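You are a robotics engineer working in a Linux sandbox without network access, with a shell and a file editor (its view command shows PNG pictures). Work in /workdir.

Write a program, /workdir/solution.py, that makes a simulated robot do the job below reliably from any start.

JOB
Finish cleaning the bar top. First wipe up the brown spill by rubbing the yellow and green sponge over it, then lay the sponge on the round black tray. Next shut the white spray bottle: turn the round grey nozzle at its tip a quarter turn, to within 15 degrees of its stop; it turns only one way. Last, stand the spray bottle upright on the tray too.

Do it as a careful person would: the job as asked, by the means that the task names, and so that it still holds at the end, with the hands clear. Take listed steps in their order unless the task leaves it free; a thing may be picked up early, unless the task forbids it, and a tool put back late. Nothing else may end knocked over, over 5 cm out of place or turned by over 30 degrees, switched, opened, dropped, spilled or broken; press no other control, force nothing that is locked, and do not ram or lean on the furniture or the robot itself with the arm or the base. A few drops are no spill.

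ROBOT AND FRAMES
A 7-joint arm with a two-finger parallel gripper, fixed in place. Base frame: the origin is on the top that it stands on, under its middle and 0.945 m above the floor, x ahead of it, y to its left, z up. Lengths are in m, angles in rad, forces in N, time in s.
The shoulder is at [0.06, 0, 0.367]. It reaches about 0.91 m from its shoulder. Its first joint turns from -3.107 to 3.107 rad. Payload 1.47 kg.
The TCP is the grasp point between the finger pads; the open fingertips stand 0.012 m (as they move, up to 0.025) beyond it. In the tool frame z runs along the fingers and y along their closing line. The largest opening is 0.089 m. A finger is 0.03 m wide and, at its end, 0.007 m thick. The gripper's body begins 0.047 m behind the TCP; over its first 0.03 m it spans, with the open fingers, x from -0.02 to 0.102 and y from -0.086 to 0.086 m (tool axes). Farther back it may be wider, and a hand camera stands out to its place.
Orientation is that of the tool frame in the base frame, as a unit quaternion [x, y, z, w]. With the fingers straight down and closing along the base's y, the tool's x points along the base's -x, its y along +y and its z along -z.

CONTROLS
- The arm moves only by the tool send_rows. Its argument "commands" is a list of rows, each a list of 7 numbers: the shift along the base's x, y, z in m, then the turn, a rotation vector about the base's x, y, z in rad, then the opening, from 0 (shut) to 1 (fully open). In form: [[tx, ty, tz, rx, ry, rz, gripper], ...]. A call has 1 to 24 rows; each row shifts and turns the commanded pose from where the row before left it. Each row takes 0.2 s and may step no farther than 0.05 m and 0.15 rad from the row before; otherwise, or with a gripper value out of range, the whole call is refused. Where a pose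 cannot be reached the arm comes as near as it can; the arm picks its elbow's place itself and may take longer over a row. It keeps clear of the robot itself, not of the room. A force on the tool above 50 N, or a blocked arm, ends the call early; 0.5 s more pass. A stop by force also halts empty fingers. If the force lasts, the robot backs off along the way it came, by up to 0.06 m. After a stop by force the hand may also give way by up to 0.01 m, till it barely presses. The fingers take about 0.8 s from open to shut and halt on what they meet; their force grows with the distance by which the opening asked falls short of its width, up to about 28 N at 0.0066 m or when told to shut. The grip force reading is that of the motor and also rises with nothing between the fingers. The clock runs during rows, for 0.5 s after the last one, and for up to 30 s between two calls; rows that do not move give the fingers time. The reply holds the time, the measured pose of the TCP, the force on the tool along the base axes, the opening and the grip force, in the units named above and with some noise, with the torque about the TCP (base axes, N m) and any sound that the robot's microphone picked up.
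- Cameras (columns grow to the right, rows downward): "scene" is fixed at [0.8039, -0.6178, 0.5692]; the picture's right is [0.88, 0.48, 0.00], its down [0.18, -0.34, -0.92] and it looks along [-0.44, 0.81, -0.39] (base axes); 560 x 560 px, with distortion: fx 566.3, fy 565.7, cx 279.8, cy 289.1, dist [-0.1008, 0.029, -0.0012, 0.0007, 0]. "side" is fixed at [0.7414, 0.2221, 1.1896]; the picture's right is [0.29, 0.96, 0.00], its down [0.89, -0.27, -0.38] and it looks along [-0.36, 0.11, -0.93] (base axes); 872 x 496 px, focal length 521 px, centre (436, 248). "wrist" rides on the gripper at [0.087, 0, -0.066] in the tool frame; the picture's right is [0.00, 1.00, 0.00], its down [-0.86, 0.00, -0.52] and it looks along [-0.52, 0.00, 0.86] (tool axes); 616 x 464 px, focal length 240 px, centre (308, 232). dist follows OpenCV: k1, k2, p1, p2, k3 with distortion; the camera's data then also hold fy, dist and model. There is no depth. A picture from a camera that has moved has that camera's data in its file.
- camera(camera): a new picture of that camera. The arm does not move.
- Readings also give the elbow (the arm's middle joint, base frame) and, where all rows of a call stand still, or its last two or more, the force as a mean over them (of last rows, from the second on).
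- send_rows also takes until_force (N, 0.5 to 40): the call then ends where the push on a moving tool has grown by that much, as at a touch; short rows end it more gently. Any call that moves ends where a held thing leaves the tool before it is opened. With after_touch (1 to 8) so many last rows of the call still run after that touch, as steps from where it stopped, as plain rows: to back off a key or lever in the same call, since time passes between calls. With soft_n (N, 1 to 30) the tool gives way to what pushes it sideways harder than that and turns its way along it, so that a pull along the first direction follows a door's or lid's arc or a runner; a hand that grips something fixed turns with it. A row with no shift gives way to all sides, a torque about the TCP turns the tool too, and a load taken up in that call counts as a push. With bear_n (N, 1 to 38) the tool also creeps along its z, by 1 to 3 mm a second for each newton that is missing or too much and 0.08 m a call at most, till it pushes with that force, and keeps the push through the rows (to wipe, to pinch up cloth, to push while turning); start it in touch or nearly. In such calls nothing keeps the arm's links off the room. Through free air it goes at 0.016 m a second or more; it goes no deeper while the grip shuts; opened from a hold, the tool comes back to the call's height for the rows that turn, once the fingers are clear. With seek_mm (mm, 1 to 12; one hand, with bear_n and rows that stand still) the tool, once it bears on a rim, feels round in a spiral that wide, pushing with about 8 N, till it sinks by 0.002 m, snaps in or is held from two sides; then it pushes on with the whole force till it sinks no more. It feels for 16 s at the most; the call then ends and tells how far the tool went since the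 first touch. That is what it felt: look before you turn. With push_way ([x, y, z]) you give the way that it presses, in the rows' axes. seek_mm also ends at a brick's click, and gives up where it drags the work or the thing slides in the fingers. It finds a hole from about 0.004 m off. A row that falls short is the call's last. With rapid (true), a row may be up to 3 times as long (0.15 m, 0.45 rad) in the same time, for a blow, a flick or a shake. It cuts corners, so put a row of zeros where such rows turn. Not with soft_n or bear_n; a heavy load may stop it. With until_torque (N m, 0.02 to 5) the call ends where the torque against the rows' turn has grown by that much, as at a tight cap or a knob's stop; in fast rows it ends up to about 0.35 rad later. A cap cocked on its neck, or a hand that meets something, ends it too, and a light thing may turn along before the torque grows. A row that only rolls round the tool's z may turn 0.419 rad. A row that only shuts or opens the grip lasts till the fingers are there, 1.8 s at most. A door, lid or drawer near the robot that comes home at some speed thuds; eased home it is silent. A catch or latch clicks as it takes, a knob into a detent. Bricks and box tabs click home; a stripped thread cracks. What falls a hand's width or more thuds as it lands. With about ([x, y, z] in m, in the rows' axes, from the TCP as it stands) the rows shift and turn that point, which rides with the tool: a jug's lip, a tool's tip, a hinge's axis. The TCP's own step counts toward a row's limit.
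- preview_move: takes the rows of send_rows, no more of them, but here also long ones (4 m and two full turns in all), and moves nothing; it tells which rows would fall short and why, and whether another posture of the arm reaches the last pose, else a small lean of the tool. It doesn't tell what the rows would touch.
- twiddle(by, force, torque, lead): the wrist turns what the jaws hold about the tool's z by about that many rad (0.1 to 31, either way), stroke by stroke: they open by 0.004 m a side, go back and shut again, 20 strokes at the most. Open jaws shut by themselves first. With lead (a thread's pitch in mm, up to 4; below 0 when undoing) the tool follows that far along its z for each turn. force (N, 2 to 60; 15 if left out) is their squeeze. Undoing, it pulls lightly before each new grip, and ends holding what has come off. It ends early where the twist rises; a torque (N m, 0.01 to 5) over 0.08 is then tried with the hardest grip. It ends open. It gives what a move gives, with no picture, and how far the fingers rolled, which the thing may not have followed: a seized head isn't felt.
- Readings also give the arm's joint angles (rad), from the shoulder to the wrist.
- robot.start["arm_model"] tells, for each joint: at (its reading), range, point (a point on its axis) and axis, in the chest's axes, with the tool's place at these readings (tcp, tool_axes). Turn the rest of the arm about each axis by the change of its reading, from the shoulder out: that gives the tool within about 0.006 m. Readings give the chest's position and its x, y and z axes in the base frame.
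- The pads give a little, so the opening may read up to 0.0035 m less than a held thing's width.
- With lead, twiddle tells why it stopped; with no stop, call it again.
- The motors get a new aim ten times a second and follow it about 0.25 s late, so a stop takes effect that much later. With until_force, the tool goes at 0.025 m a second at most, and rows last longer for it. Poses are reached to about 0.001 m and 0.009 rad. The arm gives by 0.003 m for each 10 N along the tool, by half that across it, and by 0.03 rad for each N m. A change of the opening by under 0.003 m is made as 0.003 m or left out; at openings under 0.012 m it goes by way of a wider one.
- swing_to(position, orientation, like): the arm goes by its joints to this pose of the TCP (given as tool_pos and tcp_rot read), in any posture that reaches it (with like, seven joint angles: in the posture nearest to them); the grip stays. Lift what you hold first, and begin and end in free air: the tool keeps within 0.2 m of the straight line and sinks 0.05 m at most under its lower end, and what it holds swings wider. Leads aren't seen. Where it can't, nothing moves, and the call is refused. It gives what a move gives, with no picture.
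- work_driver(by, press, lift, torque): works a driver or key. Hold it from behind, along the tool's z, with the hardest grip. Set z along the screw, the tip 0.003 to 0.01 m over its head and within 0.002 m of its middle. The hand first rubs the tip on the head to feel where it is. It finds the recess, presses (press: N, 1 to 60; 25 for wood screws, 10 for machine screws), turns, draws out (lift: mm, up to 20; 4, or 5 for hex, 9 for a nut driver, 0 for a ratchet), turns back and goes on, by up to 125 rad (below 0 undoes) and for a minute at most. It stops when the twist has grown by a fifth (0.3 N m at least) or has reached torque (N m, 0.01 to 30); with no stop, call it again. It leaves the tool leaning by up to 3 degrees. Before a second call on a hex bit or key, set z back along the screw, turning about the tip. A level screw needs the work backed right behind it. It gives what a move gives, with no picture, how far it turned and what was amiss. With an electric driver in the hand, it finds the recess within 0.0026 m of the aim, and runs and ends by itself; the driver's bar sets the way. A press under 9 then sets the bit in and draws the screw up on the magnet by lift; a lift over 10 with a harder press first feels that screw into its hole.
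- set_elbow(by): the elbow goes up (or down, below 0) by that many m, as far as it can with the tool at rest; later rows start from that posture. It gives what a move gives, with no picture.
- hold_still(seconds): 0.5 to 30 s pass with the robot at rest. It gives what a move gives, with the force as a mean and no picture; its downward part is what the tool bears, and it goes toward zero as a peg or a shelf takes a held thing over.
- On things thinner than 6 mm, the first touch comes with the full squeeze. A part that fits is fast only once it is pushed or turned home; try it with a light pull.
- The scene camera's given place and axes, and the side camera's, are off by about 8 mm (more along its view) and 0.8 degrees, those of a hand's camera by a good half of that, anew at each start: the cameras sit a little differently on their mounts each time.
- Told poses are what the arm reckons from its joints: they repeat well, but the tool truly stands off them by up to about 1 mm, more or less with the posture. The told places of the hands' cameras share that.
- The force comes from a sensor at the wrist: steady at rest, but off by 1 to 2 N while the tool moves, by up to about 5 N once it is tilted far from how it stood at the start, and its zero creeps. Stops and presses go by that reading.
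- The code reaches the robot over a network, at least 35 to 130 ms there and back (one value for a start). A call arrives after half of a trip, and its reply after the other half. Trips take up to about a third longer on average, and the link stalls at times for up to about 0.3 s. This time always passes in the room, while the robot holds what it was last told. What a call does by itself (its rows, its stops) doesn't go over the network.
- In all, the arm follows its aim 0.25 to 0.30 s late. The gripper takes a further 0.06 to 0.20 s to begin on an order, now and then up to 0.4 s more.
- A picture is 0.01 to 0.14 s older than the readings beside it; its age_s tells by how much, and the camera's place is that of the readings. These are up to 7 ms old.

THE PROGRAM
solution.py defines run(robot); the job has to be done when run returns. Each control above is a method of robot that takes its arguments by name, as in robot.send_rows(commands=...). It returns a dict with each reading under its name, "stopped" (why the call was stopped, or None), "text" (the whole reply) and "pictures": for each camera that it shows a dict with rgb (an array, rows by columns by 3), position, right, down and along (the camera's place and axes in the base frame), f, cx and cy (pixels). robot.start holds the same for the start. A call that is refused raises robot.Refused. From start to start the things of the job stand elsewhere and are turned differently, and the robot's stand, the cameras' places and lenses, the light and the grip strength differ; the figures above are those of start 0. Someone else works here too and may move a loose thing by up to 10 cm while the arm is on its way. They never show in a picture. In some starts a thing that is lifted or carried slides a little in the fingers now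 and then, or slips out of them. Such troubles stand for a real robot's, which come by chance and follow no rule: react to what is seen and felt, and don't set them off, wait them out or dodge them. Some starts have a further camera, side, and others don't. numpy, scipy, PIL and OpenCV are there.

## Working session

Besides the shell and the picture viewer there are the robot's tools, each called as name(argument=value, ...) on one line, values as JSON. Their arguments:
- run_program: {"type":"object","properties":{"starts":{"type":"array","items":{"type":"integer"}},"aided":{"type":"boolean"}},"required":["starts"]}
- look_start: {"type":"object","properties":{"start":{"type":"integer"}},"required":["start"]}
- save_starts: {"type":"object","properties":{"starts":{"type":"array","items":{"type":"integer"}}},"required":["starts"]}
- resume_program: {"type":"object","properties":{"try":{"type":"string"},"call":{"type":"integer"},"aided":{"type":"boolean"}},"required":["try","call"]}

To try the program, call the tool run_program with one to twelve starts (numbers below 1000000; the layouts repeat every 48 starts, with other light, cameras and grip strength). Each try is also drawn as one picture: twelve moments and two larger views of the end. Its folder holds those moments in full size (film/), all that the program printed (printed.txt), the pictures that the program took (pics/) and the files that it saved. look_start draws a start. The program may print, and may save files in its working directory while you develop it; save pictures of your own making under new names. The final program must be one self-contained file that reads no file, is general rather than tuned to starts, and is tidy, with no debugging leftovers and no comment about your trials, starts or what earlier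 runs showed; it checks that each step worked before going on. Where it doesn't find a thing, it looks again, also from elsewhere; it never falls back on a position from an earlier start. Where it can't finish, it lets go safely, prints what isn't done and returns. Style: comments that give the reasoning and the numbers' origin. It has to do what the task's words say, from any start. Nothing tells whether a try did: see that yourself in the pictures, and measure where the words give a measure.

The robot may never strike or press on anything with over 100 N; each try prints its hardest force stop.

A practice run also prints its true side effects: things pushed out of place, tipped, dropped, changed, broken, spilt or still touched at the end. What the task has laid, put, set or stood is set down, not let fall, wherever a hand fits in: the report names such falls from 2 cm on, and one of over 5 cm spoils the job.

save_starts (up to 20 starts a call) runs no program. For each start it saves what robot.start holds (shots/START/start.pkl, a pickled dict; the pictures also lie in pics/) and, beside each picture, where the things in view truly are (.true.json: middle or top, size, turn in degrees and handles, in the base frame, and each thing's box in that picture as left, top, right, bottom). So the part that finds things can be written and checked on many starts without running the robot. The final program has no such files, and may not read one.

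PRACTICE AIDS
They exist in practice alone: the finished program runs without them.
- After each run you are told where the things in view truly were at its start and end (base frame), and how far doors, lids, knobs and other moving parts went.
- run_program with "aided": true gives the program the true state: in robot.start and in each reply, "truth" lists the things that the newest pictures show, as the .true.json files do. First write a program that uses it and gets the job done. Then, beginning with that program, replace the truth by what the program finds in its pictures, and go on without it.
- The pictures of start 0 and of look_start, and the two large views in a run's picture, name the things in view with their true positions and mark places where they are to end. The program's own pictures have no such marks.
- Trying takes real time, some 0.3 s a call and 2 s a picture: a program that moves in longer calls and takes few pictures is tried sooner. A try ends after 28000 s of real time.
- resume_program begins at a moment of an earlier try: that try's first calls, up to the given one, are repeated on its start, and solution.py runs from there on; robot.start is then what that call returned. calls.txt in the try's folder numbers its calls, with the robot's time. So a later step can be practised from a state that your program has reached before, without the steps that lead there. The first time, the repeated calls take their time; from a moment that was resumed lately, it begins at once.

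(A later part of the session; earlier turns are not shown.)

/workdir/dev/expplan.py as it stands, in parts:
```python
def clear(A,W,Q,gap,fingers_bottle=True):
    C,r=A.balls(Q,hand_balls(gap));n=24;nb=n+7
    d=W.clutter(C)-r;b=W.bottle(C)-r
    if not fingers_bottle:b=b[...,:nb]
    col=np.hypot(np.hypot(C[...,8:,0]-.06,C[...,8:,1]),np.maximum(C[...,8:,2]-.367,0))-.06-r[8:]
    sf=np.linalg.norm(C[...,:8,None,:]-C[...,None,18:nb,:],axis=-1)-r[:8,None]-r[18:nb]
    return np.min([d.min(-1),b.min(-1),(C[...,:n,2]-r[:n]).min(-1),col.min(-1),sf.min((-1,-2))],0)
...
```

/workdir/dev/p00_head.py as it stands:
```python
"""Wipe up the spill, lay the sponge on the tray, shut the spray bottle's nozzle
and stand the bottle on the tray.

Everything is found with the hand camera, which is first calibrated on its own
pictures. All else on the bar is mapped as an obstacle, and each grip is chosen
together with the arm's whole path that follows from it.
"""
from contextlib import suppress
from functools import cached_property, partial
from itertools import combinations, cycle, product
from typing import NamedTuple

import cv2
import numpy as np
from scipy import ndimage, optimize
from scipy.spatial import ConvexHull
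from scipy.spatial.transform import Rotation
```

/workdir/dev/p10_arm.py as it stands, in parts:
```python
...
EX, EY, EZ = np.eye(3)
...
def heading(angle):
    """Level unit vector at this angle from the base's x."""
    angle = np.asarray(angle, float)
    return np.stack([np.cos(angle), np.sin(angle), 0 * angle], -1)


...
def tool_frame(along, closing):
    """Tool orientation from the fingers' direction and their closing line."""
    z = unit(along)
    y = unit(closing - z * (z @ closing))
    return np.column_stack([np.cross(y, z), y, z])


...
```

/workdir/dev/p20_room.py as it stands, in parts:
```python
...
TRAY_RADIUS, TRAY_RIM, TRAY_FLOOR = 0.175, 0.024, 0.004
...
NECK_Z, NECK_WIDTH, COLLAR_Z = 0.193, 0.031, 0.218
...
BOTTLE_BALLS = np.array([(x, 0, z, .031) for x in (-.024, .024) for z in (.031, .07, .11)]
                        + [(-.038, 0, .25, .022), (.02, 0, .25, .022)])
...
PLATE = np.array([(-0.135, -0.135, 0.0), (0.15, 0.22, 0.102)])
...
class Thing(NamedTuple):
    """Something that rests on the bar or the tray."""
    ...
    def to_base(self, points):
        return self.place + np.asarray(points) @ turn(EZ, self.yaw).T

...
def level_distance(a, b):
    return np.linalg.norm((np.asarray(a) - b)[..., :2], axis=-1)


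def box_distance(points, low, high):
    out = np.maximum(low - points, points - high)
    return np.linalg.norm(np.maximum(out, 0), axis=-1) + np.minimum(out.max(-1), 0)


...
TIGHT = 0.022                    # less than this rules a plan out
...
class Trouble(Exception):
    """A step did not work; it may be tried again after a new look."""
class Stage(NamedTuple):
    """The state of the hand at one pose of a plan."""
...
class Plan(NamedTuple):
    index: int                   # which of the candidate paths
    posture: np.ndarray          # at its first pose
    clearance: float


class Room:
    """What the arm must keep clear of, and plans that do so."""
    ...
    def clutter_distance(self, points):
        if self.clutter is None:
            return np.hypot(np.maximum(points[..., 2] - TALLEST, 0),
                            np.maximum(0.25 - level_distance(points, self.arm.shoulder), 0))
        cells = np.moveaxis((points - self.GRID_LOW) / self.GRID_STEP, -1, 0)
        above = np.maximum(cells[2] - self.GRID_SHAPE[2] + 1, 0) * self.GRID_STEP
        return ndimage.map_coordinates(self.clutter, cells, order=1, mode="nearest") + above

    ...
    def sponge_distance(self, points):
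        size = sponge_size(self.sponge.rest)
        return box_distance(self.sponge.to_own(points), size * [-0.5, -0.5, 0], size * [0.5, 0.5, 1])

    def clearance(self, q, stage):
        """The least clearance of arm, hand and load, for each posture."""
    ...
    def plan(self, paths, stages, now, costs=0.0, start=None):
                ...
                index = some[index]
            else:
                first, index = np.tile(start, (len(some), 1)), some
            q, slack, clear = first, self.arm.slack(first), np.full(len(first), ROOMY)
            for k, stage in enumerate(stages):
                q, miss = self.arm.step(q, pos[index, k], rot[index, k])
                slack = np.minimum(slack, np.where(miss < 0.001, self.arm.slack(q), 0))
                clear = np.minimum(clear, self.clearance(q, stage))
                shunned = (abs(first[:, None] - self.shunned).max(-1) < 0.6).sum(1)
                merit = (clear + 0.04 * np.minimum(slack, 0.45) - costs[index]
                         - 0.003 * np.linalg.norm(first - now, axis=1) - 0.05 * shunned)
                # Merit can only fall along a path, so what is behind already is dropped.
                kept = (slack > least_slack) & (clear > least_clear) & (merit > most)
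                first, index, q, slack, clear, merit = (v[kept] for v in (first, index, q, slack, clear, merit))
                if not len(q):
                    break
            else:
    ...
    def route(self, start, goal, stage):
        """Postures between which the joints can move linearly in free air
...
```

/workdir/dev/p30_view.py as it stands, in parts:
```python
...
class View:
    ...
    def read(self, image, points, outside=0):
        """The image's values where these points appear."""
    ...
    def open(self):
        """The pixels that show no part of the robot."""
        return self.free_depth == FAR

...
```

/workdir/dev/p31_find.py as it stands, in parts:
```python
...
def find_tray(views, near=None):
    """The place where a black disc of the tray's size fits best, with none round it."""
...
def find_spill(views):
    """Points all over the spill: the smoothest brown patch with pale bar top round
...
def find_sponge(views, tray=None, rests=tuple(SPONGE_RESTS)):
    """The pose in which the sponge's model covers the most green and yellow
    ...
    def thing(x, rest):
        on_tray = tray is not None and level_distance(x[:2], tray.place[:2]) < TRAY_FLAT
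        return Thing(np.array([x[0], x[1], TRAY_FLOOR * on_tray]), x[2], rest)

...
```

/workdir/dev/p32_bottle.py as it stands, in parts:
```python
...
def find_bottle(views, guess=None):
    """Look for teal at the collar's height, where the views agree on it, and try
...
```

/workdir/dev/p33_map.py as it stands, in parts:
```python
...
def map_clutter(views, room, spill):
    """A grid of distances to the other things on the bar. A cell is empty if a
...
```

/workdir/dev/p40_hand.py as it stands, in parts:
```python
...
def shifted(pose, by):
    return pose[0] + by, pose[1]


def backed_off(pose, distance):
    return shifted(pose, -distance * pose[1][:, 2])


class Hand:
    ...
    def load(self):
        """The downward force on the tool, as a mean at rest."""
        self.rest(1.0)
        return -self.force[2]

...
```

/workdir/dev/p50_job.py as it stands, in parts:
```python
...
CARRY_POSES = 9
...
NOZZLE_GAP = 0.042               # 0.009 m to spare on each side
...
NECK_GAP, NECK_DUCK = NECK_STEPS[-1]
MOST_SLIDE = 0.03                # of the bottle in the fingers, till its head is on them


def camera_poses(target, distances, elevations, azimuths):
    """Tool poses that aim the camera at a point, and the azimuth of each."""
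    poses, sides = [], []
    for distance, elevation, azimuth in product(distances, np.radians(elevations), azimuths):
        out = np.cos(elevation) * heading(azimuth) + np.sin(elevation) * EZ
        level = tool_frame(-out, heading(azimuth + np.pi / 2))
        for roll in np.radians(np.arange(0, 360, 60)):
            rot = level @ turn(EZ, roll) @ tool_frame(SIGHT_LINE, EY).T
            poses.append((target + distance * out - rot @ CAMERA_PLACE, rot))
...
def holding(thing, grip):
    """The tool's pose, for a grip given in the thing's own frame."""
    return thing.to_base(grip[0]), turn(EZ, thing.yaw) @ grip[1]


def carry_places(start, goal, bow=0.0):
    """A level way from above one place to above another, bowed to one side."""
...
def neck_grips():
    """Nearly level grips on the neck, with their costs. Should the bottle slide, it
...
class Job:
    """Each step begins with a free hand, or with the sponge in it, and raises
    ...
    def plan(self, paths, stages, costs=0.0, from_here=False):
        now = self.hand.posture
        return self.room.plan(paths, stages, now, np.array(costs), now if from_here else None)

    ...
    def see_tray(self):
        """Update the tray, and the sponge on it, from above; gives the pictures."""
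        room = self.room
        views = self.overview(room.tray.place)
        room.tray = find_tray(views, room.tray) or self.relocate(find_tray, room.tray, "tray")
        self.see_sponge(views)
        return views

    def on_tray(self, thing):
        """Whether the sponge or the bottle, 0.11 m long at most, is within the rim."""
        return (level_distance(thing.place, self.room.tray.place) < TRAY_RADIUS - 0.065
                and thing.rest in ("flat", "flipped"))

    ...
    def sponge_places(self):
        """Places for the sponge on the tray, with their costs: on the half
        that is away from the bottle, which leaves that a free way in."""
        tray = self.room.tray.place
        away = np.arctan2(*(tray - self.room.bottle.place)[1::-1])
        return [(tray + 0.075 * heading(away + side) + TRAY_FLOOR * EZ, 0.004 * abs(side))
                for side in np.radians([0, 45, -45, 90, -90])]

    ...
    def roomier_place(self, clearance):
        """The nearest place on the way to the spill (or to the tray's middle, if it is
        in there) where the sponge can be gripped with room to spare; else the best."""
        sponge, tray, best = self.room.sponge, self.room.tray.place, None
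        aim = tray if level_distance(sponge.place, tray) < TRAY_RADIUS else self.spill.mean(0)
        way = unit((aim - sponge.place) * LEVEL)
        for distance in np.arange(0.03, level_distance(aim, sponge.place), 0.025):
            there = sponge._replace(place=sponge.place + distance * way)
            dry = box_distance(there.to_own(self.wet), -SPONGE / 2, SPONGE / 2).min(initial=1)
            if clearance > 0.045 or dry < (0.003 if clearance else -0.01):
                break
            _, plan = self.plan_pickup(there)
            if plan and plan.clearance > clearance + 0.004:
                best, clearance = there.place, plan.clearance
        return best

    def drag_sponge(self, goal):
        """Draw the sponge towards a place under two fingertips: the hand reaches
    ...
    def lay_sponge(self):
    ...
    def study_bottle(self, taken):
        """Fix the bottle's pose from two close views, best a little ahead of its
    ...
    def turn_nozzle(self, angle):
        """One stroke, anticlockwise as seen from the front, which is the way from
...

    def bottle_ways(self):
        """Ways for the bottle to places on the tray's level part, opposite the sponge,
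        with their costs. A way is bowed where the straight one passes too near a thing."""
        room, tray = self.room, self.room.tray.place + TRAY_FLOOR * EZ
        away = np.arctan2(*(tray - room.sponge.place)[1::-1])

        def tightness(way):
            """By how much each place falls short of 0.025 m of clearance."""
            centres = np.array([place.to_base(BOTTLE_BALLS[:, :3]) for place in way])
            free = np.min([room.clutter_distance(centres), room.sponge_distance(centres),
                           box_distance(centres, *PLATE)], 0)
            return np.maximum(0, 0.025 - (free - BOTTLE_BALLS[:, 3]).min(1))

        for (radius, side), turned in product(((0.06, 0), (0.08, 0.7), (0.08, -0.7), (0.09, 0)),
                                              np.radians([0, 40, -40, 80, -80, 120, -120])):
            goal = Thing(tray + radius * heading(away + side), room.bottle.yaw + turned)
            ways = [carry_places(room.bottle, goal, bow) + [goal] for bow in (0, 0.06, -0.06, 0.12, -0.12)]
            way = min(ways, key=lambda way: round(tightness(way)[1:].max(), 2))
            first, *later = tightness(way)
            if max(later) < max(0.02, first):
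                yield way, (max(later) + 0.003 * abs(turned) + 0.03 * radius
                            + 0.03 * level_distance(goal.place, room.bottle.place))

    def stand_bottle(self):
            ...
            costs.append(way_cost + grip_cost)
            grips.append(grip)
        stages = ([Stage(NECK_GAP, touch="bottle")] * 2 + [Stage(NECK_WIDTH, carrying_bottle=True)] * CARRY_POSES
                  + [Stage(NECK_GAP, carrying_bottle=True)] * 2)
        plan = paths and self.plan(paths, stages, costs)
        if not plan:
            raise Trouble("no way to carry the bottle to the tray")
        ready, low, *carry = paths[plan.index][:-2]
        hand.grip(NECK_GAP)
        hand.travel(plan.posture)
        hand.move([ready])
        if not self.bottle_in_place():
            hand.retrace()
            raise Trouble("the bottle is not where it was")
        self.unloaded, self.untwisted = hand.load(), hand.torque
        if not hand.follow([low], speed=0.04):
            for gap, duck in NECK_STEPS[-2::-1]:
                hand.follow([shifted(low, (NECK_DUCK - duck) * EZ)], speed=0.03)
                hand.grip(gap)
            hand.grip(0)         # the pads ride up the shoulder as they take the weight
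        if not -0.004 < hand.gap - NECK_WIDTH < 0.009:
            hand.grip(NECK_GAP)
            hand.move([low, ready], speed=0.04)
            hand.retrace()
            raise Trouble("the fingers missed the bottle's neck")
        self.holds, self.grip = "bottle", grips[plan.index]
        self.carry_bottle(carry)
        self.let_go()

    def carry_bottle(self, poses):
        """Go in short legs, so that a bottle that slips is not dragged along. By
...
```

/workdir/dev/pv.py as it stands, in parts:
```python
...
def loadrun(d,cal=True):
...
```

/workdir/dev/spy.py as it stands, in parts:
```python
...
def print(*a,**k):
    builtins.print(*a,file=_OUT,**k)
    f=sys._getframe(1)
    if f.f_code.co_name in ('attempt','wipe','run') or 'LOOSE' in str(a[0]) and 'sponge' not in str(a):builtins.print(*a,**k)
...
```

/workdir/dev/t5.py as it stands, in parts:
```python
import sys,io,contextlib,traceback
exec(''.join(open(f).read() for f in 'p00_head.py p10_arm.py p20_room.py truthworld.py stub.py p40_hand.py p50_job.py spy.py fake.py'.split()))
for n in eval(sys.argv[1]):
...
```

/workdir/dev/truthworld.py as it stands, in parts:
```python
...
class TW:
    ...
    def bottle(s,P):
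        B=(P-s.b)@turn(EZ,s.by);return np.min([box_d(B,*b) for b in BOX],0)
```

View /workdir/dev/spills.png

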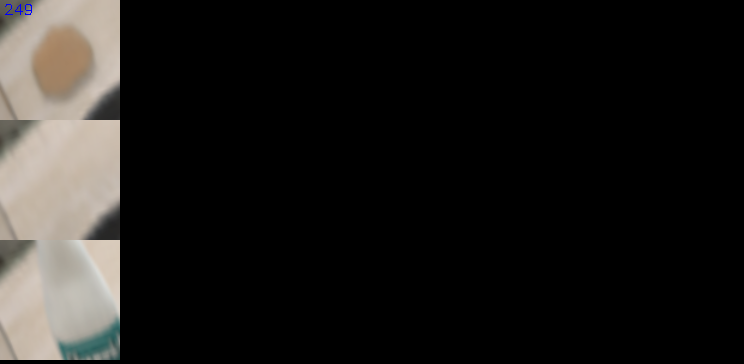

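run_program(starts=[645516,773725,26414,776559,452656,497009])

```text
start 645516: the program ran to its end; ended at 281 s after 186 calls; force stops 0; side effects: none; picture: runs/031_start645516/film.png
truly, at the start (base frame, m): sponge middle [0.48, 0.592, 0.016]; round tray middle [0.636, 0.212, 0.012], turned -135.0 degrees; spray bottle nozzle middle [0.22, 0.234, 0.259], turned to 90.0 degrees (shut 0.0, open 90.0); spray bottle middle [0.264, 0.211, 0.135], turned -28.0 degrees; spray bottle trigger middle [0.231, 0.228, 0.225], turned to -0.0 degrees (shut 0.0, open 20.0); plain tall glass middle [0.484, -0.039, 0.113], turned -135.0 degrees
truly, at the end (base frame, m): sponge middle [0.711, 0.211, 0.02]; round tray middle [0.636, 0.212, 0.012], turned -135.0 degrees; spray bottle nozzle middle [0.526, 0.15, 0.263], turned to 0.0 degrees (shut 0.0, open 90.0); spray bottle middle [0.574, 0.16, 0.139], turned 12.0 degrees; spray bottle trigger middle [0.538, 0.153, 0.229], turned to -0.0 degrees (shut 0.0, open 20.0); ice cube middle [0.786, -0.01, 0.221], turned -128.0 degrees; ice cube middle [0.773, 0.001, 0.194], turned -141.0 degrees; ice cube middle [0.796, 0.02, 0.194], turned -137.0 degrees; ice cube middle [0.801, -0.013, 0.195], turned -141.0 degrees; sugar-rimmed glass middle [0.79, 0.004, 0.113], turned -135.0 degrees; plain tall glass middle [0.484, -0.039, 0.113], turned -135.0 degrees; scored flap middle [0.786, 0.363, 0.095], turned to 0.0 degrees (shut 0.0, open 80.0); ring pull middle [0.795, 0.383, 0.097], turned to -0.0 degrees (shut 0.0, open 85.0); pour spout middle [1.031, 0.267, 0.301], turned -111.0 degrees
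truly, parts that move: spray bottle nozzle turns from 0 (shut) to 90 (open) degrees: 90 at the start, -0 to 90 on the way, 0 at the end; spray bottle trigger turns from 0 (shut) to 20 (open) degrees: -0 at the start, -0 to -0 on the way, -0 at the end; ring pull turns from 0 (shut) to 85 (open) degrees: -0 at the start, -0 to -0 on the way, -0 at the end; scored flap turns from 0 (shut) to 80 (open) degrees: 0 at the start, 0 to 0 on the way, 0 at the end
The spill is wiped up, the nozzle is shut, and sponge and bottle are on the tray.

start 773725: the program ran to its end; ended at 323 s after 211 calls; force stops 0; side effects: none; picture: runs/031_start773725/film.png
truly, at the start (base frame, m): sponge middle [0.534, 0.656, 0.016]; round tray middle [0.636, 0.212, 0.012], turned -135.0 degrees; spray bottle nozzle middle [0.296, 0.305, 0.259], turned to 90.0 degrees (shut 0.0, open 90.0); spray bottle middle [0.294, 0.256, 0.135], turned -92.0 degrees; spray bottle trigger middle [0.295, 0.292, 0.225], turned to -0.0 degrees (shut 0.0, open 20.0); plain tall glass middle [0.484, -0.039, 0.113], turned -135.0 degrees
truly, at the end (base frame, m): sponge middle [0.708, 0.204, 0.02]; round tray middle [0.636, 0.212, 0.012], turned -135.0 degrees; spray bottle nozzle middle [0.579, 0.271, 0.263], turned to 0.0 degrees (shut 0.0, open 90.0); spray bottle middle [0.573, 0.223, 0.139], turned -97.0 degrees; spray bottle trigger middle [0.578, 0.259, 0.229], turned to -0.0 degrees (shut 0.0, open 20.0); ice cube middle [0.786, -0.01, 0.221], turned -128.0 degrees; ice cube middle [0.773, 0.001, 0.194], turned -141.0 degrees; ice cube middle [0.796, 0.02, 0.194], turned -137.0 degrees; twist-off cap middle [0.912, 0.368, 0.226], turned -105.0 degrees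; sugar-rimmed glass middle [0.79, 0.004, 0.113], turned -135.0 degrees; scored flap middle [0.786, 0.363, 0.095], turned to 0.0 degrees (shut 0.0, open 80.0); plain tall glass middle [0.484, -0.039, 0.113], turned -135.0 degrees; ring pull middle [0.795, 0.383, 0.097], turned to -0.0 degrees (shut 0.0, open 85.0); pour spout middle [1.031, 0.267, 0.301], turned -111.0 degrees
truly, parts that move: spray bottle nozzle turns from 0 (shut) to 90 (open) degrees: 90 at the start, -0 to 90 on the way, 0 at the end; spray bottle trigger turns from 0 (shut) to 20 (open) degrees: -0 at the start, -0 to -0 on the way, -0 at the end; ring pull turns from 0 (shut) to 85 (open) degrees: -0 at the start, -0 to -0 on the way, -0 at the end; scored flap turns from 0 (shut) to 80 (open) degrees: 0 at the start, 0 to 0 on the way, 0 at the end
The spill is wiped up, the nozzle is shut, and sponge and bottle are on the tray.

start 26414: the program ran to its end; ended at 283 s after 186 calls; force stops 0; side effects: none; picture: runs/031_start26414/film.png
truly, at the start (base frame, m): sponge middle [0.542, 0.537, 0.016]; round tray middle [0.636, 0.212, 0.012], turned -135.0 degrees; spray bottle nozzle middle [0.205, 0.211, 0.259], turned to 90.0 degrees (shut 0.0, open 90.0); spray bottle middle [0.237, 0.174, 0.135], turned -50.0 degrees; spray bottle trigger middle [0.213, 0.202, 0.225], turned to -0.0 degrees (shut 0.0, open 20.0)
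truly, at the end (base frame, m): sponge middle [0.709, 0.214, 0.02]; round tray middle [0.636, 0.212, 0.012], turned -135.0 degrees; spray bottle nozzle middle [0.529, 0.184, 0.263], turned to 0.6 degrees (shut 0.0, open 90.0); spray bottle middle [0.572, 0.209, 0.139], turned 30.0 degrees; spray bottle trigger middle [0.54, 0.191, 0.229], turned to -0.0 degrees (shut 0.0, open 20.0); ice cube middle [0.786, -0.01, 0.221], turned -128.0 degrees; ice cube middle [0.773, 0.001, 0.194], turned -141.0 degrees; ice cube middle [0.796, 0.02, 0.194], turned -137.0 degrees; twist-off cap middle [0.912, 0.368, 0.226], turned -105.0 degrees; plain tall glass middle [0.484, -0.039, 0.113], turned -135.0 degrees; scored flap middle [0.786, 0.363, 0.095], turned to 0.0 degrees (shut 0.0, open 80.0); sugar-rimmed glass middle [0.79, 0.004, 0.113], turned -135.0 degrees; ring pull middle [0.795, 0.383, 0.097], turned to -0.0 degrees (shut 0.0, open 85.0)
truly, parts that move: spray bottle nozzle turns from 0 (shut) to 90 (open) degrees: 90 at the start, 0.6 to 90 on the way, 0.6 at the end; spray bottle trigger turns from 0 (shut) to 20 (open) degrees: -0 at the start, -0 to -0 on the way, -0 at the end; scored flap turns from 0 (shut) to 80 (open) degrees: 0 at the start, 0 to 0 on the way, 0 at the end; ring pull turns from 0 (shut) to 85 (open) degrees: -0 at the start, -0 to -0 on the way, -0 at the end; top bar drawer unit drawer slides from 0 (shut) to 475 (open) mm: 0 at the start, 0 to 0 on the way, 0 at the end
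The spill is wiped up, the nozzle is shut, and sponge and bottle are on the tray.

start 776559: the program ran to its end; ended at 294 s after 192 calls; force stops 0; side effects: none; picture: runs/031_start776559/film.png
truly, at the start (base frame, m): sponge middle [0.426, 0.055, 0.016]; round tray middle [0.6, 0.3, 0.012], turned 0.0 degrees; spray bottle nozzle middle [0.804, -0.02, 0.259], turned to 90.0 degrees (shut 0.0, open 90.0); spray bottle middle [0.839, 0.014, 0.135], turned 44.0 degrees
truly, at the end (base frame, m): sponge middle [0.55, 0.355, 0.02]; round tray middle [0.6, 0.3, 0.012], turned 0.0 degrees; spray bottle nozzle middle [0.598, 0.169, 0.263], turned to 0.0 degrees (shut 0.0, open 90.0); spray bottle middle [0.603, 0.218, 0.139], turned 84.0 degrees; spray bottle trigger middle [0.599, 0.181, 0.229], turned to -0.0 degrees (shut 0.0, open 20.0); ice cube middle [0.651, 0.563, 0.221], turned 7.0 degrees; ice cube middle [0.624, 0.549, 0.194], turned -2.0 degrees; twist-off cap middle [0.295, 0.385, 0.226], turned 30.0 degrees; scored flap middle [0.388, 0.3, 0.095], turned to 0.0 degrees (shut 0.0, open 80.0); ring pull middle [0.367, 0.292, 0.097], turned to -0.0 degrees (shut 0.0, open 85.0); lemon-lime soda can middle [0.375, 0.295, 0.05], turned 20.0 degrees; pour spout middle [0.282, 0.54, 0.301], turned 24.0 degrees
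truly, parts that move: spray bottle nozzle turns from 0 (shut) to 90 (open) degrees: 90 at the start, -0 to 90 on the way, 0 at the end; spray bottle trigger turns from 0 (shut) to 20 (open) degrees: -0 at the start, -0 to -0 on the way, -0 at the end; scored flap turns from 0 (shut) to 80 (open) degrees: 0 at the start, 0 to 0 on the way, 0 at the end; ring pull turns from 0 (shut) to 85 (open) degrees: -0 at the start, -0 to -0 on the way, -0 at the end; top bar drawer unit drawer slides from 0 (shut) to 475 (open) mm: 0 at the start, 0 to 0 on the way, 0 at the end
The spill is wiped up, the nozzle is shut, and sponge and bottle are on the tray.

start 452656: the program ran to its end; ended at 343 s after 213 calls; force stops 0; side effects: none; picture: runs/031_start452656/film.png
truly, at the start (base frame, m): sponge middle [0.537, 0.563, 0.016]; round tray middle [0.636, 0.212, 0.012], turned -135.0 degrees; spray bottle nozzle middle [0.24, 0.361, 0.259], turned to 90.0 degrees (shut 0.0, open 90.0); spray bottle middle [0.263, 0.318, 0.135], turned -61.0 degrees; spray bottle trigger middle [0.246, 0.35, 0.225], turned to -0.0 degrees (shut 0.0, open 20.0); plain tall glass middle [0.484, -0.039, 0.113], turned -135.0 degrees; coaster middle [0.403, 0.113, 0.003], turned -127.0 degrees
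truly, at the end (base frame, m): sponge middle [0.656, 0.282, 0.02]; round tray middle [0.636, 0.212, 0.012], turned -135.0 degrees; spray bottle nozzle middle [0.649, 0.158, 0.263], turned to 0.0 degrees (shut 0.0, open 90.0); spray bottle middle [0.61, 0.127, 0.139], turned -141.0 degrees; spray bottle trigger middle [0.639, 0.15, 0.229], turned to -0.0 degrees (shut 0.0, open 20.0); ice cube middle [0.786, -0.01, 0.221], turned -128.0 degrees; ice cube middle [0.796, 0.02, 0.194], turned -137.0 degrees; twist-off cap middle [0.912, 0.368, 0.226], turned -105.0 degrees; scored flap middle [0.786, 0.363, 0.095], turned to 0.0 degrees (shut 0.0, open 80.0); ring pull middle [0.795, 0.383, 0.097], turned to -0.0 degrees (shut 0.0, open 85.0)
truly, parts that move: spray bottle nozzle turns from 0 (shut) to 90 (open) degrees: 90 at the start, -0 to 90 on the way, 0 at the end; spray bottle trigger turns from 0 (shut) to 20 (open) degrees: -0 at the start, -0 to -0 on the way, -0 at the end; ring pull turns from 0 (shut) to 85 (open) degrees: -0 at the start, -0 to -0 on the way, -0 at the end; scored flap turns from 0 (shut) to 80 (open) degrees: 0 at the start, 0 to 0 on the way, 0 at the end; top bar drawer unit drawer slides from 0 (shut) to 475 (open) mm: 0 at the start, 0 to 0 on the way, 0 at the end
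stand_bottle: no way to carry the bottle to the tray
The spill is wiped up, the nozzle is shut, and sponge and bottle are on the tray.

start 497009: the program ran to its end; ended at 266 s after 178 calls; force stops 0; side effects: none; picture: runs/031_start497009/film.png
truly, at the start (base frame, m): sponge middle [0.484, 0.528, 0.016]; round tray middle [0.601, 0.177, 0.012], turned -135.0 degrees; spray bottle nozzle middle [0.225, 0.389, 0.259], turned to 90.0 degrees (shut 0.0, open 90.0); spray bottle middle [0.223, 0.34, 0.135], turned -92.0 degrees; spray bottle trigger middle [0.224, 0.376, 0.225], turned to -0.0 degrees (shut 0.0, open 20.0)
truly, at the end (base frame, m): sponge middle [0.666, 0.147, 0.02]; round tray middle [0.601, 0.177, 0.012], turned -135.0 degrees; spray bottle nozzle middle [0.565, 0.3, 0.263], turned to 0.0 degrees (shut 0.0, open 90.0); spray bottle middle [0.563, 0.251, 0.139], turned -92.0 degrees; spray bottle trigger middle [0.565, 0.287, 0.229], turned to -0.0 degrees (shut 0.0, open 20.0); ice cube middle [0.751, -0.045, 0.221], turned -128.0 degrees; ice cube middle [0.737, -0.035, 0.194], turned -141.0 degrees; ice cube middle [0.76, -0.016, 0.194], turned -137.0 degrees; plain tall glass middle [0.449, -0.074, 0.113], turned -135.0 degrees; sugar-rimmed glass middle [0.755, -0.031, 0.113], turned -135.0 degrees; coaster middle [0.368, 0.078, 0.003], turned -127.0 degrees; scored flap middle [0.751, 0.327, 0.095], turned to 0.0 degrees (shut 0.0, open 80.0)
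truly, parts that move: spray bottle nozzle turns from 0 (shut) to 90 (open) degrees: 90 at the start, -0 to 90 on the way, 0 at the end; spray bottle trigger turns from 0 (shut) to 20 (open) degrees: -0 at the start, -0 to -0 on the way, -0 at the end; ring pull turns from 0 (shut) to 85 (open) degrees: -0 at the start, -0 to -0 on the way, -0 at the end; scored flap turns from 0 (shut) to 80 (open) degrees: 0 at the start, 0 to 0 on the way, 0 at the end
The spill is wiped up, the nozzle is shut, and sponge and bottle are on the tray.
```

```bash
cd /workdir/dev; python spillcheck.py $(cd ../runs; ls -d 031_*); ls ../shots | wc -l; cat > c81.py <<'E'
import json,glob,numpy as np
np.set_printoptions(precision=3,suppress=True)
L={}
for d in glob.glob('/workdir/shots/*'):
    k=int(d.split('/')[-1])%48
    for f in glob.glob(d+'/pics/*.true.json'):
        T=json.load(open(f));T=T if isinstance(T,list) else T.get('things',T)
        for t in T:
            if t['name'] in('spray bottle','round tray','sponge'):L.setdefault(k,{})[t['name']]=t
rows=[]
for k,v in sorted(L.items()):
    if len(v)<3:print(k,list(v));continue
    t=v['round tray'];a=np.radians(t.get('turn',t.get('yaw',0)));c,s=np.cos(a),np.sin(a);R=np.array([[c,s],[-s,c]])
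    b=v['spray bottle'];rows.append((round(np.degrees(a)),k,*np.round(t['centre'][:2],3),*np.round(R@(np.array(b['centre'][:2])-t['centre'][:2]),3),round((b.get('turn',b.get('yaw',0))-np.degrees(a))%360),*np.round(R@(np.array(v['sponge']['centre'][:2])-t['centre'][:2]),3)))
for r in sorted(rows):print(*r)
E
python c81.py; head -c 600 $(ls ../shots/1/pics/*.true.json | head -1)
```

```text
031_start26414 spill at 0.42 0.47, 94 cm2; still brown 0.0%
031_start452656 spill at 0.42 0.47, 91 cm2; still brown 0.0%
031_start497009 spill at 0.40 0.40, 90 cm2; still brown 0.0%
031_start645516 spill at 0.43 0.44, 89 cm2; still brown 0.0%
031_start773725 spill at 0.43 0.46, 82 cm2; still brown 0.0%
031_start776559 spill at 0.60 -0.03, 66 cm2; still brown 0.0%
80
-180 3 0.5 -0.3 0.154 -0.369 126 -0.307 -0.32
-180 35 0.6 -0.3 0.17 -0.287 87 -0.295 -0.277
-135 0 0.636 0.212 0.156 -0.302 122 -0.204 -0.243
-135 1 0.636 0.212 0.233 -0.279 156 -0.203 -0.391
-135 2 0.636 0.212 0.327 -0.284 131 -0.26 -0.33
-135 6 0.636 0.212 0.32 -0.25 135 -0.284 -0.191
-135 8 0.636 0.212 0.33 -0.231 70 -0.296 -0.342
-135 10 0.566 0.142 0.16 -0.249 160 -0.321 -0.303
-135 11 0.601 0.177 0.222 -0.252 133 -0.22 -0.356
-135 12 0.636 0.212 0.264 -0.262 107 -0.158 -0.379
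-135 13 0.636 0.212 0.211 -0.273 43 -0.243 -0.385
-135 14 0.636 0.212 0.309 -0.255 85 -0.163 -0.296
-135 16 0.636 0.212 0.189 -0.339 74 -0.178 -0.318
-135 17 0.601 0.177 0.152 -0.383 43 -0.165 -0.331
-135 18 0.601 0.177 0.283 -0.222 69 -0.233 -0.321
-135 19 0.636 0.212 0.174 -0.259 74 -0.286 -0.304
-135 20 0.636 0.212 0.236 -0.231 72 -0.166 -0.26
-135 21 0.601 0.177 0.141 -0.32 20 -0.29 -0.301
-135 22 0.636 0.212 0.144 -0.271 134 -0.223 -0.371
-135 24 0.636 0.212 0.254 -0.344 76 -0.265 -0.288
-135 25 0.601 0.177 0.198 -0.354 62 -0.237 -0.165
-135 26 0.636 0.212 0.182 -0.284 103 -0.248 -0.347
-135 27 0.566 0.142 0.168 -0.257 47 -0.255 -0.362
-135 28 0.636 0.212 0.316 -0.245 98 -0.175 -0.278
-135 29 0.601 0.177 0.228 -0.3 52 -0.216 -0.247
-135 31 0.636 0.212 0.168 -0.38 88 -0.214 -0.368
-135 33 0.601 0.177 0.278 -0.24 123 -0.173 -0.316
-135 34 0.601 0.177 0.192 -0.32 152 -0.177 -0.24
-135 36 0.601 0.177 0.187 -0.304 100 -0.151 -0.386
-135 37 0.636 0.212 0.209 -0.361 128 -0.163 -0.344
-135 38 0.636 0.212 0.167 -0.281 141 -0.235 -0.263
-135 39 0.636 0.212 0.286 -0.287 108 -0.184 -0.389
-135 40 0.636 0.212 0.166 -0.295 46 -0.215 -0.331
-135 41 0.566 0.142 0.175 -0.314 141 -0.369 -0.262
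-135 42 0.636 0.212 0.194 -0.375 151 -0.281 -0.288
-135 43 0.636 0.212 0.301 -0.32 46 -0.243 -0.331
-135 44 0.636 0.212 0.265 -0.217 120 -0.267 -0.289
-135 45 0.636 0.212 0.151 -0.301 55 -0.158 -0.309
-135 46 0.636 0.212 0.305 -0.222 138 -0.171 -0.276
-135 47 0.636 0.212 0.158 -0.372 124 -0.225 -0.355
-45 4 0.636 -0.212 0.279 -0.332 27 -0.307 -0.198
-45 7 0.636 -0.212 0.288 -0.308 39 -0.386 -0.242
-45 9 0.566 -0.141 0.31 -0.261 117 -0.324 -0.219
-45 23 0.566 -0.141 0.346 -0.267 44 -0.172 -0.326
-45 30 0.495 -0.071 0.347 -0.221 129 -0.144 -0.373
-45 32 0.566 -0.141 0.358 -0.259 88 -0.19 -0.38
0 5 0.6 0.3 0.212 -0.336 104 -0.326 -0.248
0 15 0.6 0.3 0.239 -0.286 44 -0.174 -0.245
{"time_s": 0.0, "things": [{"name": "sponge", "centre": [0.503, 0.632, 0.016], "corners": [[0.556, 0.62, 0.003], [0.494, 0.685, 0.003], [0.451, 0.644, 0.003], [0.512, 0.579, 0.017]], "top_z": 0.032, "box": [71, 364, 117, 397]}, {"name": "round tray", "centre": [0.636, 0.212, 0.012], "size": [0.35, 0.35, 0.024], "yaw": -135.0, "tilt": 0, "foot_top_z": [0.0, 0.024], "box": [176, 308, 287, 360]}, {"name": "spray bottle nozzle", "centre": [0.228, 0.227, 0.259], "handles": [[0.229, 0.227, 0.259]], "moves": "turns", "axis": [0.93, 0.36, 0.0], "pivot": [0.235, 0.23, 0.259], "now": 90.0, "shut_open": 
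```

View /workdir/dev/spills.png

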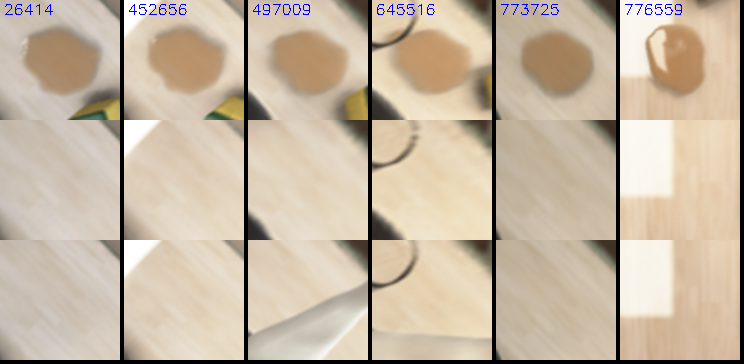

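```bash
cd /workdir/dev; cat > mc.py <<'E'
# Monte Carlo of the bottle plans on logged maps: python mc.py run n seed
exec(open('/workdir/dev/pv.py').read())
exec(open('/workdir/dev/p40_hand.py').read()+'\n'+open('/workdir/dev/p50_job.py').read())
class Done(Exception):pass
class Stub:
    gap=NOZZLE_GAP
    def grip(s,g):s.gap=g
    def travel(s,q,stage=None):
        s.room.route(s.posture,q,Stage(s.gap));raise Done
def world(d):
    A,M,V=loadrun(d);room=Room(A);f='/workdir/runs/%s/map.pkl'%d
    if not os.path.exists(f):
        v=V[:14];room.tray=find_tray(v);room.bottle=find_bottle(v);room.sponge=find_sponge(v,room.tray);sp=find_spill(V[:10])
        pickle.dump((tuple(room.tray),map_clutter(v,room,sp)),open(f,'wb'))
    t,room.clutter=pickle.load(open(f,'rb'));room.tray=Thing(*t)
    return A,room,V[0].T
def job(A,room):
    J=Job.__new__(Job);J.arm,J.room,J.hand=A,room,Stub();J.hand.room=room;J.see_tray=lambda:None;J.study_bottle=lambda t:None
    J.hand.posture=np.array([np.arctan2(*room.bottle.place[1::-1]),-.2,0,1.9,0,1.3,0]);return J
def sample(rng,room,T):
    bar=Thing(room.tray.place,np.radians(T['round tray']['yaw']))
    while True:
        own=rng.uniform([.14,-.385,20],[.36,-.215,160]);b=Thing(bar.to_base([*own[:2],0]),bar.yaw+np.radians(own[2]))
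        c=b.to_base(BOTTLE_BALLS[:,:3])
        if (box_distance(c,*PLATE)-BOTTLE_BALLS[:,3]).min()>.002 and level_distance(b.place,[.06,0,0])<.86:return own,b
if __name__=='__main__':
    d=sys.argv[1];A,room,T=world(d);rng=np.random.default_rng(int(sys.argv[3]));last=[]
    _p=Room.plan
    def p(s,*a):
        r=_p(s,*a);last.append(r);return r
    Room.plan=p
    for n in range(int(sys.argv[2])):
        own,room.bottle=sample(rng,room,T);J=job(A,room);room.sponge=Thing(J.sponge_places()[rng.choice(3)][0],rng.uniform(0,3));out=[]
        for f in (lambda:any(J.turn_nozzle(np.pi/2/k) for k in (1,2,3)),J.stand_bottle):
            last.clear();t=time.time()
            try:f();r='NONE'
            except Done:r='ok'
            except Trouble as e:r='FAIL '+str(e)[:12]
            out.append('%s %d %s'%(r,len(last),'%.3f'%last[-1].clearance if last and last[-1] else '-'))
        print(d[-4:],n,np.round(own,2),np.round(room.bottle.place[:2],3),round(np.degrees(room.bottle.yaw)),'|',' | '.join(out),flush=True)
E
export OMP_NUM_THREADS=1; (timeout 560 python mc.py 028_start211 70 1 > mc1.txt 2>&1 &); timeout 560 python mc.py 028_start239 70 2 > mc2.txt 2>&1; sleep 10; wc -l mc1.txt mc2.txt; grep -h "FAIL\|NONE\|Error" mc1.txt mc2.txt; echo; awk '$NF<0.03 && $NF!="-"' mc1.txt mc2.txt
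```

```text
   70 mc1.txt
   70 mc2.txt
  140 total
t211 20 [ 0.16 -0.28 73.26] [0.322 0.289] -62 | ok 1 0.053 | FAIL no free way  1 0.030
t239 19 [ 0.17 -0.35 81.67] [0.265 0.337] -53 | ok 1 0.055 | FAIL no way to ca 1 -
t239 32 [ 0.17 -0.32 99.64] [0.286 0.314] -35 | ok 1 0.052 | FAIL no way to ca 1 -

t211 13 [ 0.24 -0.34 20.99] [0.222 0.275] -114 | ok 1 0.055 | ok 1 0.029
t211 19 [ 0.23 -0.38 56.75] [0.202 0.319] -78 | ok 1 0.055 | ok 1 0.022
t211 27 [ 0.2  -0.33 63.83] [0.256 0.299] -71 | ok 1 0.055 | ok 1 0.023
t211 31 [ 0.17 -0.22 76.23] [0.356 0.242] -59 | ok 1 0.054 | ok 1 0.023
t211 42 [ 0.2  -0.25 55.18] [0.312 0.242] -80 | ok 1 0.055 | ok 1 0.028
t211 61 [ 0.18 -0.34 97.04] [0.27  0.322] -38 | ok 1 0.055 | ok 1 0.023
t211 68 [ 0.18 -0.34 89.16] [0.261 0.321] -46 | ok 1 0.055 | ok 1 0.027
t239 12 [  0.18  -0.35 104.53] [0.258 0.337] -30 | ok 1 0.055 | ok 1 0.023
t239 28 [ 0.19 -0.34 85.18] [0.262 0.322] -50 | ok 1 0.055 | ok 1 0.027
t239 46 [ 0.19 -0.28 81.02] [0.297 0.275] -54 | ok 1 0.053 | ok 1 0.024
t239 55 [ 0.19 -0.38 65.14] [0.232 0.349] -70 | ok 1 0.055 | ok 1 0.029
t239 57 [ 0.16 -0.31 82.08] [0.297 0.317] -53 | ok 1 0.054 | ok 1 0.026
t239 65 [ 0.19 -0.38 86.09] [0.232 0.341] -49 | ok 1 0.055 | ok 1 0.025
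t239 69 [ 0.17 -0.33 71.14] [0.277 0.326] -64 | ok 1 0.055 | ok 1 0.026
```

```bash
cd /workdir/dev; cat > c82.py <<'E'
src=open('mc.py').read();exec(src[:src.index("if __name__")])
np.set_printoptions(precision=3)
A,room,T=world('028_start239')
for x,y,yaw in [(.265,.337,-53),(.286,.314,-35),(.322,.289,-62),(.202,.319,-78)]:
    room.bottle=Thing(np.array([x,y,0]),np.radians(yaw));J=job(A,room);room.sponge=Thing(J.sponge_places()[0][0],0)
    print(x,y,yaw);sides=range(-150,151,15);print('    ',' '.join('%4d'%s for s in sides))
    for dip in (0,12,20,28,36,45):
        row=[]
        for side in sides:
            s,d=np.radians([side,dip]);along=-np.cos(d)*heading(s)-np.sin(d)*EZ;grip=(NECK_Z*EZ-.011*along,tool_frame(along,heading(s+np.pi/2)))
            first=shifted(holding(room.bottle,grip),-NECK_DUCK*EZ)
            p=room.plan([[backed_off(first,.07),first,shifted(first,.05*EZ)]],[Stage(NECK_GAP,touch='bottle')]*2+[Stage(NECK_WIDTH,carrying_bottle=True)],J.hand.posture)
            row.append('%4d'%(1000*p.clearance) if p else '   .')
        print('%4d'%dip,' '.join(row))
E
OMP_NUM_THREADS=1 python c82.py
```

```text
0.265 0.337 -53
     -150 -135 -120 -105  -90  -75  -60  -45  -30  -15    0   15   30   45   60   75   90  105  120  135  150
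   0    .    .    .    .    .    .    .    .    .   24    .    .   42   47   48    .    .    .    .    .    .
  12    .    .    .    .    .    .    .    .   24   24   22   22   24   30   39    .    .    .    .    .    .
  20    .   23   30    .    .    .    .   23    .    .    .    .    .   23   30   36    .    .    .    .    .
  28    .   22   25    .    .    .    .   22    .    .    .    .    .   22   25   28   30    .    .   22    .
  36    .    .   25    .    .    .    .   25   25   25   24   25   25   25   25   25   26   25   25    .    .
  45    .    .    .    .   24    .   22    .    .    .    .    .    .    .   22   27   27   27    .    .    .
0.286 0.314 -35
     -150 -135 -120 -105  -90  -75  -60  -45  -30  -15    0   15   30   45   60   75   90  105  120  135  150
   0    .    .    .    .    .    .    .   42    .    .    .   41   42    .    .    .    .    .    .    .   22
  12    .    .    .    .    .    .    .   30    .    .   23   24   24   30    .    .    .    .    .   27    .
  20    .   23    .    .    .    .    .   23    .    .    .    .    .   23    .    .    .    .   27   23    .
  28    .   22    .    .    .    .   25    .    .    .    .    .    .   22   25   28    .   28   25   22    .
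  36    .    .    .    .    .    .   25   25   23   25   24   25   25   25   25   25   26   25   25    .    .
  45    .    .    .    .    .   26   22    .    .    .    .    .    .    .   22   27   27   27    .    .    .
0.322 0.289 -62
     -150 -135 -120 -105  -90  -75  -60  -45  -30  -15    0   15   30   45   60   75   90  105  120  135  150
   0   28    .   29    .    .    .    .    .   27    .    .    .    .   47   38    .    .    .    .    .    .
  12    .    .   27    .    .    .    .    .    .    .    .    .   24   30   39    .    .    .    .    .    .
  20    .   23   30    .    .    .    .    .    .    .    .    .    .   23   30   36    .    .    .    .    .
  28    .   22   25   26    .    .    .   22    .    .    .    .    .   22   25   28   30    .    .   22    .
  36    .    .   25   25    .    .    .   25   25   25   24   25   25   25   25   25   26   25   25    .    .
  45    .    .    .    .   26    .   22    .    .    .    .    .    .    .   22   27   27   27    .    .    .
0.202 0.319 -78
     -150 -135 -120 -105  -90  -75  -60  -45  -30  -15    0   15   30   45   60   75   90  105  120  135  150
   0    .    .    .    .    .    .    .    .    .    .    .   41   29   28   47   53   55   53    .    .    .
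  12    .    .    .    .    .    .    .    .    .    .    .   24   24   30   39   47   52   47   38    .    .
  20    .   23    .    .    .    .    .    .    .    .    .    .    .   23   30   37   40   37   30   23    .
  28    .   22   25   28    .    .    .    .    .    .    .    .    .   22   25   28   31   28   25   22    .
  36    .    .   25   25    .    .    .    .    .    .   24   25   25   25   25   25   26   25   25    .    .
  45    .    .    .   27   27    .    .    .    .    .    .    .    .    .   22   27   27   27    .    .    .
```

```bash
cd /workdir/dev; cp p50_job.py p50_bak29.py; cp p20_room.py p20_bak29.py; python - <<'E'
s=open('p50_job.py').read()
old=s[s.index('    def bottle_ways(self):'):s.index('        hand.grip(NECK_GAP)\n        hand.travel(plan.posture)')]
new='''    def bottle_places(self):
        """Poses for the bottle on the tray's level part, opposite the sponge, with their costs."""
        room, tray = self.room, self.room.tray.place + TRAY_FLOOR * EZ
        away = np.arctan2(*(tray - room.sponge.place)[1::-1])
        for (radius, side), turned in product(((0.06, 0), (0.08, 0.7), (0.08, -0.7), (0.09, 0)), BOTTLE_TURNS):
            place = tray + radius * heading(away + side)
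            yield (Thing(place, room.bottle.yaw + turned),
                   0.003 * abs(turned) + 0.03 * (radius + level_distance(place, room.bottle.place)))

    def bottle_ways(self, goals):
        """Ways for the bottle to these goals, with their costs. A way is
        bowed where the straight one passes too near a thing."""
        room = self.room

        def tightness(way):
            """By how much each place falls short of 0.025 m of clearance."""
            centres = np.array([place.to_base(BOTTLE_BALLS[:, :3]) for place in way])
            free = np.min([room.clutter_distance(centres), room.sponge_distance(centres),
                           box_distance(centres, *PLATE)], 0)
            return np.maximum(0, 0.025 - (free - BOTTLE_BALLS[:, 3]).min(1))

        for goal, cost in goals:
            ways = [carry_places(room.bottle, goal, bow) + [goal] for bow in (0, 0.06, -0.06, 0.12, -0.12)]
            way = min(ways, key=lambda way: round(tightness(way)[1:].max(), 2))
            first, *later = tightness(way)
            if max(later) < max(0.02, first):
                yield way, cost + max(later)

    def plan_carry(self, goals):
        """The best way to take the bottle by its neck to one of these goals, or None."""
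        paths, costs, grips = [], [], []
        for (way, way_cost), (grip, grip_cost) in product(self.bottle_ways(goals), neck_grips()):
            *carry, last = [holding(place, grip) for place in way]
            first, last = (shifted(pose, -NECK_DUCK * EZ) for pose in (holding(self.room.bottle, grip), last))
            paths.append([backed_off(first, 0.07), first, *carry, last, backed_off(last, 0.07)])
            costs.append(way_cost + grip_cost)
            grips.append(grip)
        stages = ([Stage(NECK_GAP, touch="bottle")] * 2 + [Stage(NECK_WIDTH, carrying_bottle=True)] * CARRY_POSES
                  + [Stage(NECK_GAP, carrying_bottle=True)] * 2)
        plan = self.plan(paths, stages, costs) if paths else None
        return plan and Carry(plan.clearance, plan.posture, grips[plan.index], paths[plan.index][:-2])

    def plan_stop(self):
        """The best carry to a stop from which a new grip gets the bottle to the tray, or None.
        Stops are where the bar is known to be bare: where the bottle is, or the spill was."""
        room, bottle = self.room, self.room.bottle
        best, most = None, 0
        for turned, place in product(BOTTLE_TURNS, (bottle.place, self.spill.mean(0))):
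            stop = Thing(place, bottle.yaw + turned)
            there = level_distance(place, room.tray.place) > TRAY_RADIUS + 0.07 and self.plan_carry([(stop, 0)])
            if most < 0.04 and there and there.clearance > most:
                room.bottle = stop
                onward = self.plan_carry(self.bottle_places())
                room.bottle = bottle
                if onward and onward.clearance > most:
                    best, most = there, min(there.clearance, onward.clearance)
        return best

    def stand_bottle(self):
        """Set the bottle on the tray: in one go if the arm can, else by way of a stop."""
        for _ in range(3):
            self.see_tray()
            if not self.on_tray(self.room.sponge):
                self.lay_sponge()
            self.study_bottle([])
            carry = self.plan_carry(self.bottle_places())
            if carry is None or carry.clearance < TIGHT:
                carry = self.plan_stop() or carry
            if carry is None:
                raise Trouble("no way to carry the bottle to the tray")
            self.move_bottle(carry)
            if self.on_tray(self.room.bottle):
                return
        raise Trouble("the bottle has not got to the tray")

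    def move_bottle(self, carry):
        """Take the bottle by its neck, carry it level and low, and set it down."""
        hand = self.hand
        ready, low, *poses = carry.path
'''
s=s.replace(old,new)
s=s.replace('''        hand.grip(NECK_GAP)
        hand.travel(plan.posture)''','''        hand.grip(NECK_GAP)
        hand.travel(carry.posture)''')
s=s.replace('''        self.holds, self.grip = "bottle", grips[plan.index]
        self.carry_bottle(carry)
''','''        self.holds, self.grip = "bottle", carry.grip
        self.carry_bottle(poses)
''')
s=s.replace('''MOST_SLIDE = 0.03                # of the bottle in the fingers, till its head is on them
''','''MOST_SLIDE = 0.03                # of the bottle in the fingers, till its head is on them
BOTTLE_TURNS = np.radians([0, 40, -40, 80, -80, 120, -120])


class Carry(NamedTuple):
    """A planned move of the bottle."""
    clearance: float
    posture: np.ndarray          # at the path's first pose
    grip: tuple
    path: list                   # of the tool, from beside the neck to above the goal
''')
open('p50_job.py','w').write(s)
s=open('p20_room.py').read()
s=s.replace('''    clearance: float


class Room''','''    clearance: float             # less 0.05 m for each time that the arm failed to get there


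class Room''')
old=s[s.index('                shunned = (abs(first'):s.index('        return best\n\n    def route')]
print(old)
new='''                doubt = 0.05 * (abs(first[:, None] - self.shunned).max(-1) < 0.6).sum(1)
                merit = (clear - doubt + 0.04 * np.minimum(slack, 0.45) - costs[index]
                         - 0.003 * np.linalg.norm(first - now, axis=1))
                # Merit can only fall along a path, so what is behind already is dropped.
                kept = (slack > least_slack) & (clear > least_clear) & (merit > most)
                first, index, q, slack, clear, merit = (v[kept] for v in (first, index, q, slack, clear, merit))
                if not len(q):
                    break
            else:
                k = merit.argmax()
                best, most = Plan(index[k], first[k], clear[k] - doubt[kept][k]), merit[k]
'''
open('p20_room.py','w').write(s.replace(old,new))
E
grep -n "clearance" p50_job.py | cut -c1-150
```

```text
                shunned = (abs(first[:, None] - self.shunned).max(-1) < 0.6).sum(1)
                merit = (clear + 0.04 * np.minimum(slack, 0.45) - costs[index]
                         - 0.003 * np.linalg.norm(first - now, axis=1) - 0.05 * shunned)
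                # Merit can only fall along a path, so what is behind already is dropped.
                kept = (slack > least_slack) & (clear > least_clear) & (merit > most)
                first, index, q, slack, clear, merit = (v[kept] for v in (first, index, q, slack, clear, merit))
                if not len(q):
                    break
            else:
                k = merit.argmax()
                best, most = Plan(index[k], first[k], clear[k]), merit[k]

24:    clearance: float
375:            clearance = plan.clearance if plan else 0
376:            if clearance < 0.03 and self.drag_sponge(self.roomier_place(clearance)):
413:    def roomier_place(self, clearance):
422:            if clearance > 0.045 or dry < (0.003 if clearance else -0.01):
425:            if plan and plan.clearance > clearance + 0.004:
426:                best, clearance = there.place, plan.clearance
490:        if plan and plan.clearance > TIGHT:
680:            """By how much each place falls short of 0.025 m of clearance."""
705:        return plan and Carry(plan.clearance, plan.posture, grips[plan.index], paths[plan.index][:-2])
715:            if most < 0.04 and there and there.clearance > most:
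719:                if onward and onward.clearance > most:
720:                    best, most = there, min(there.clearance, onward.clearance)
731:            if carry is None or carry.clearance < TIGHT:
```

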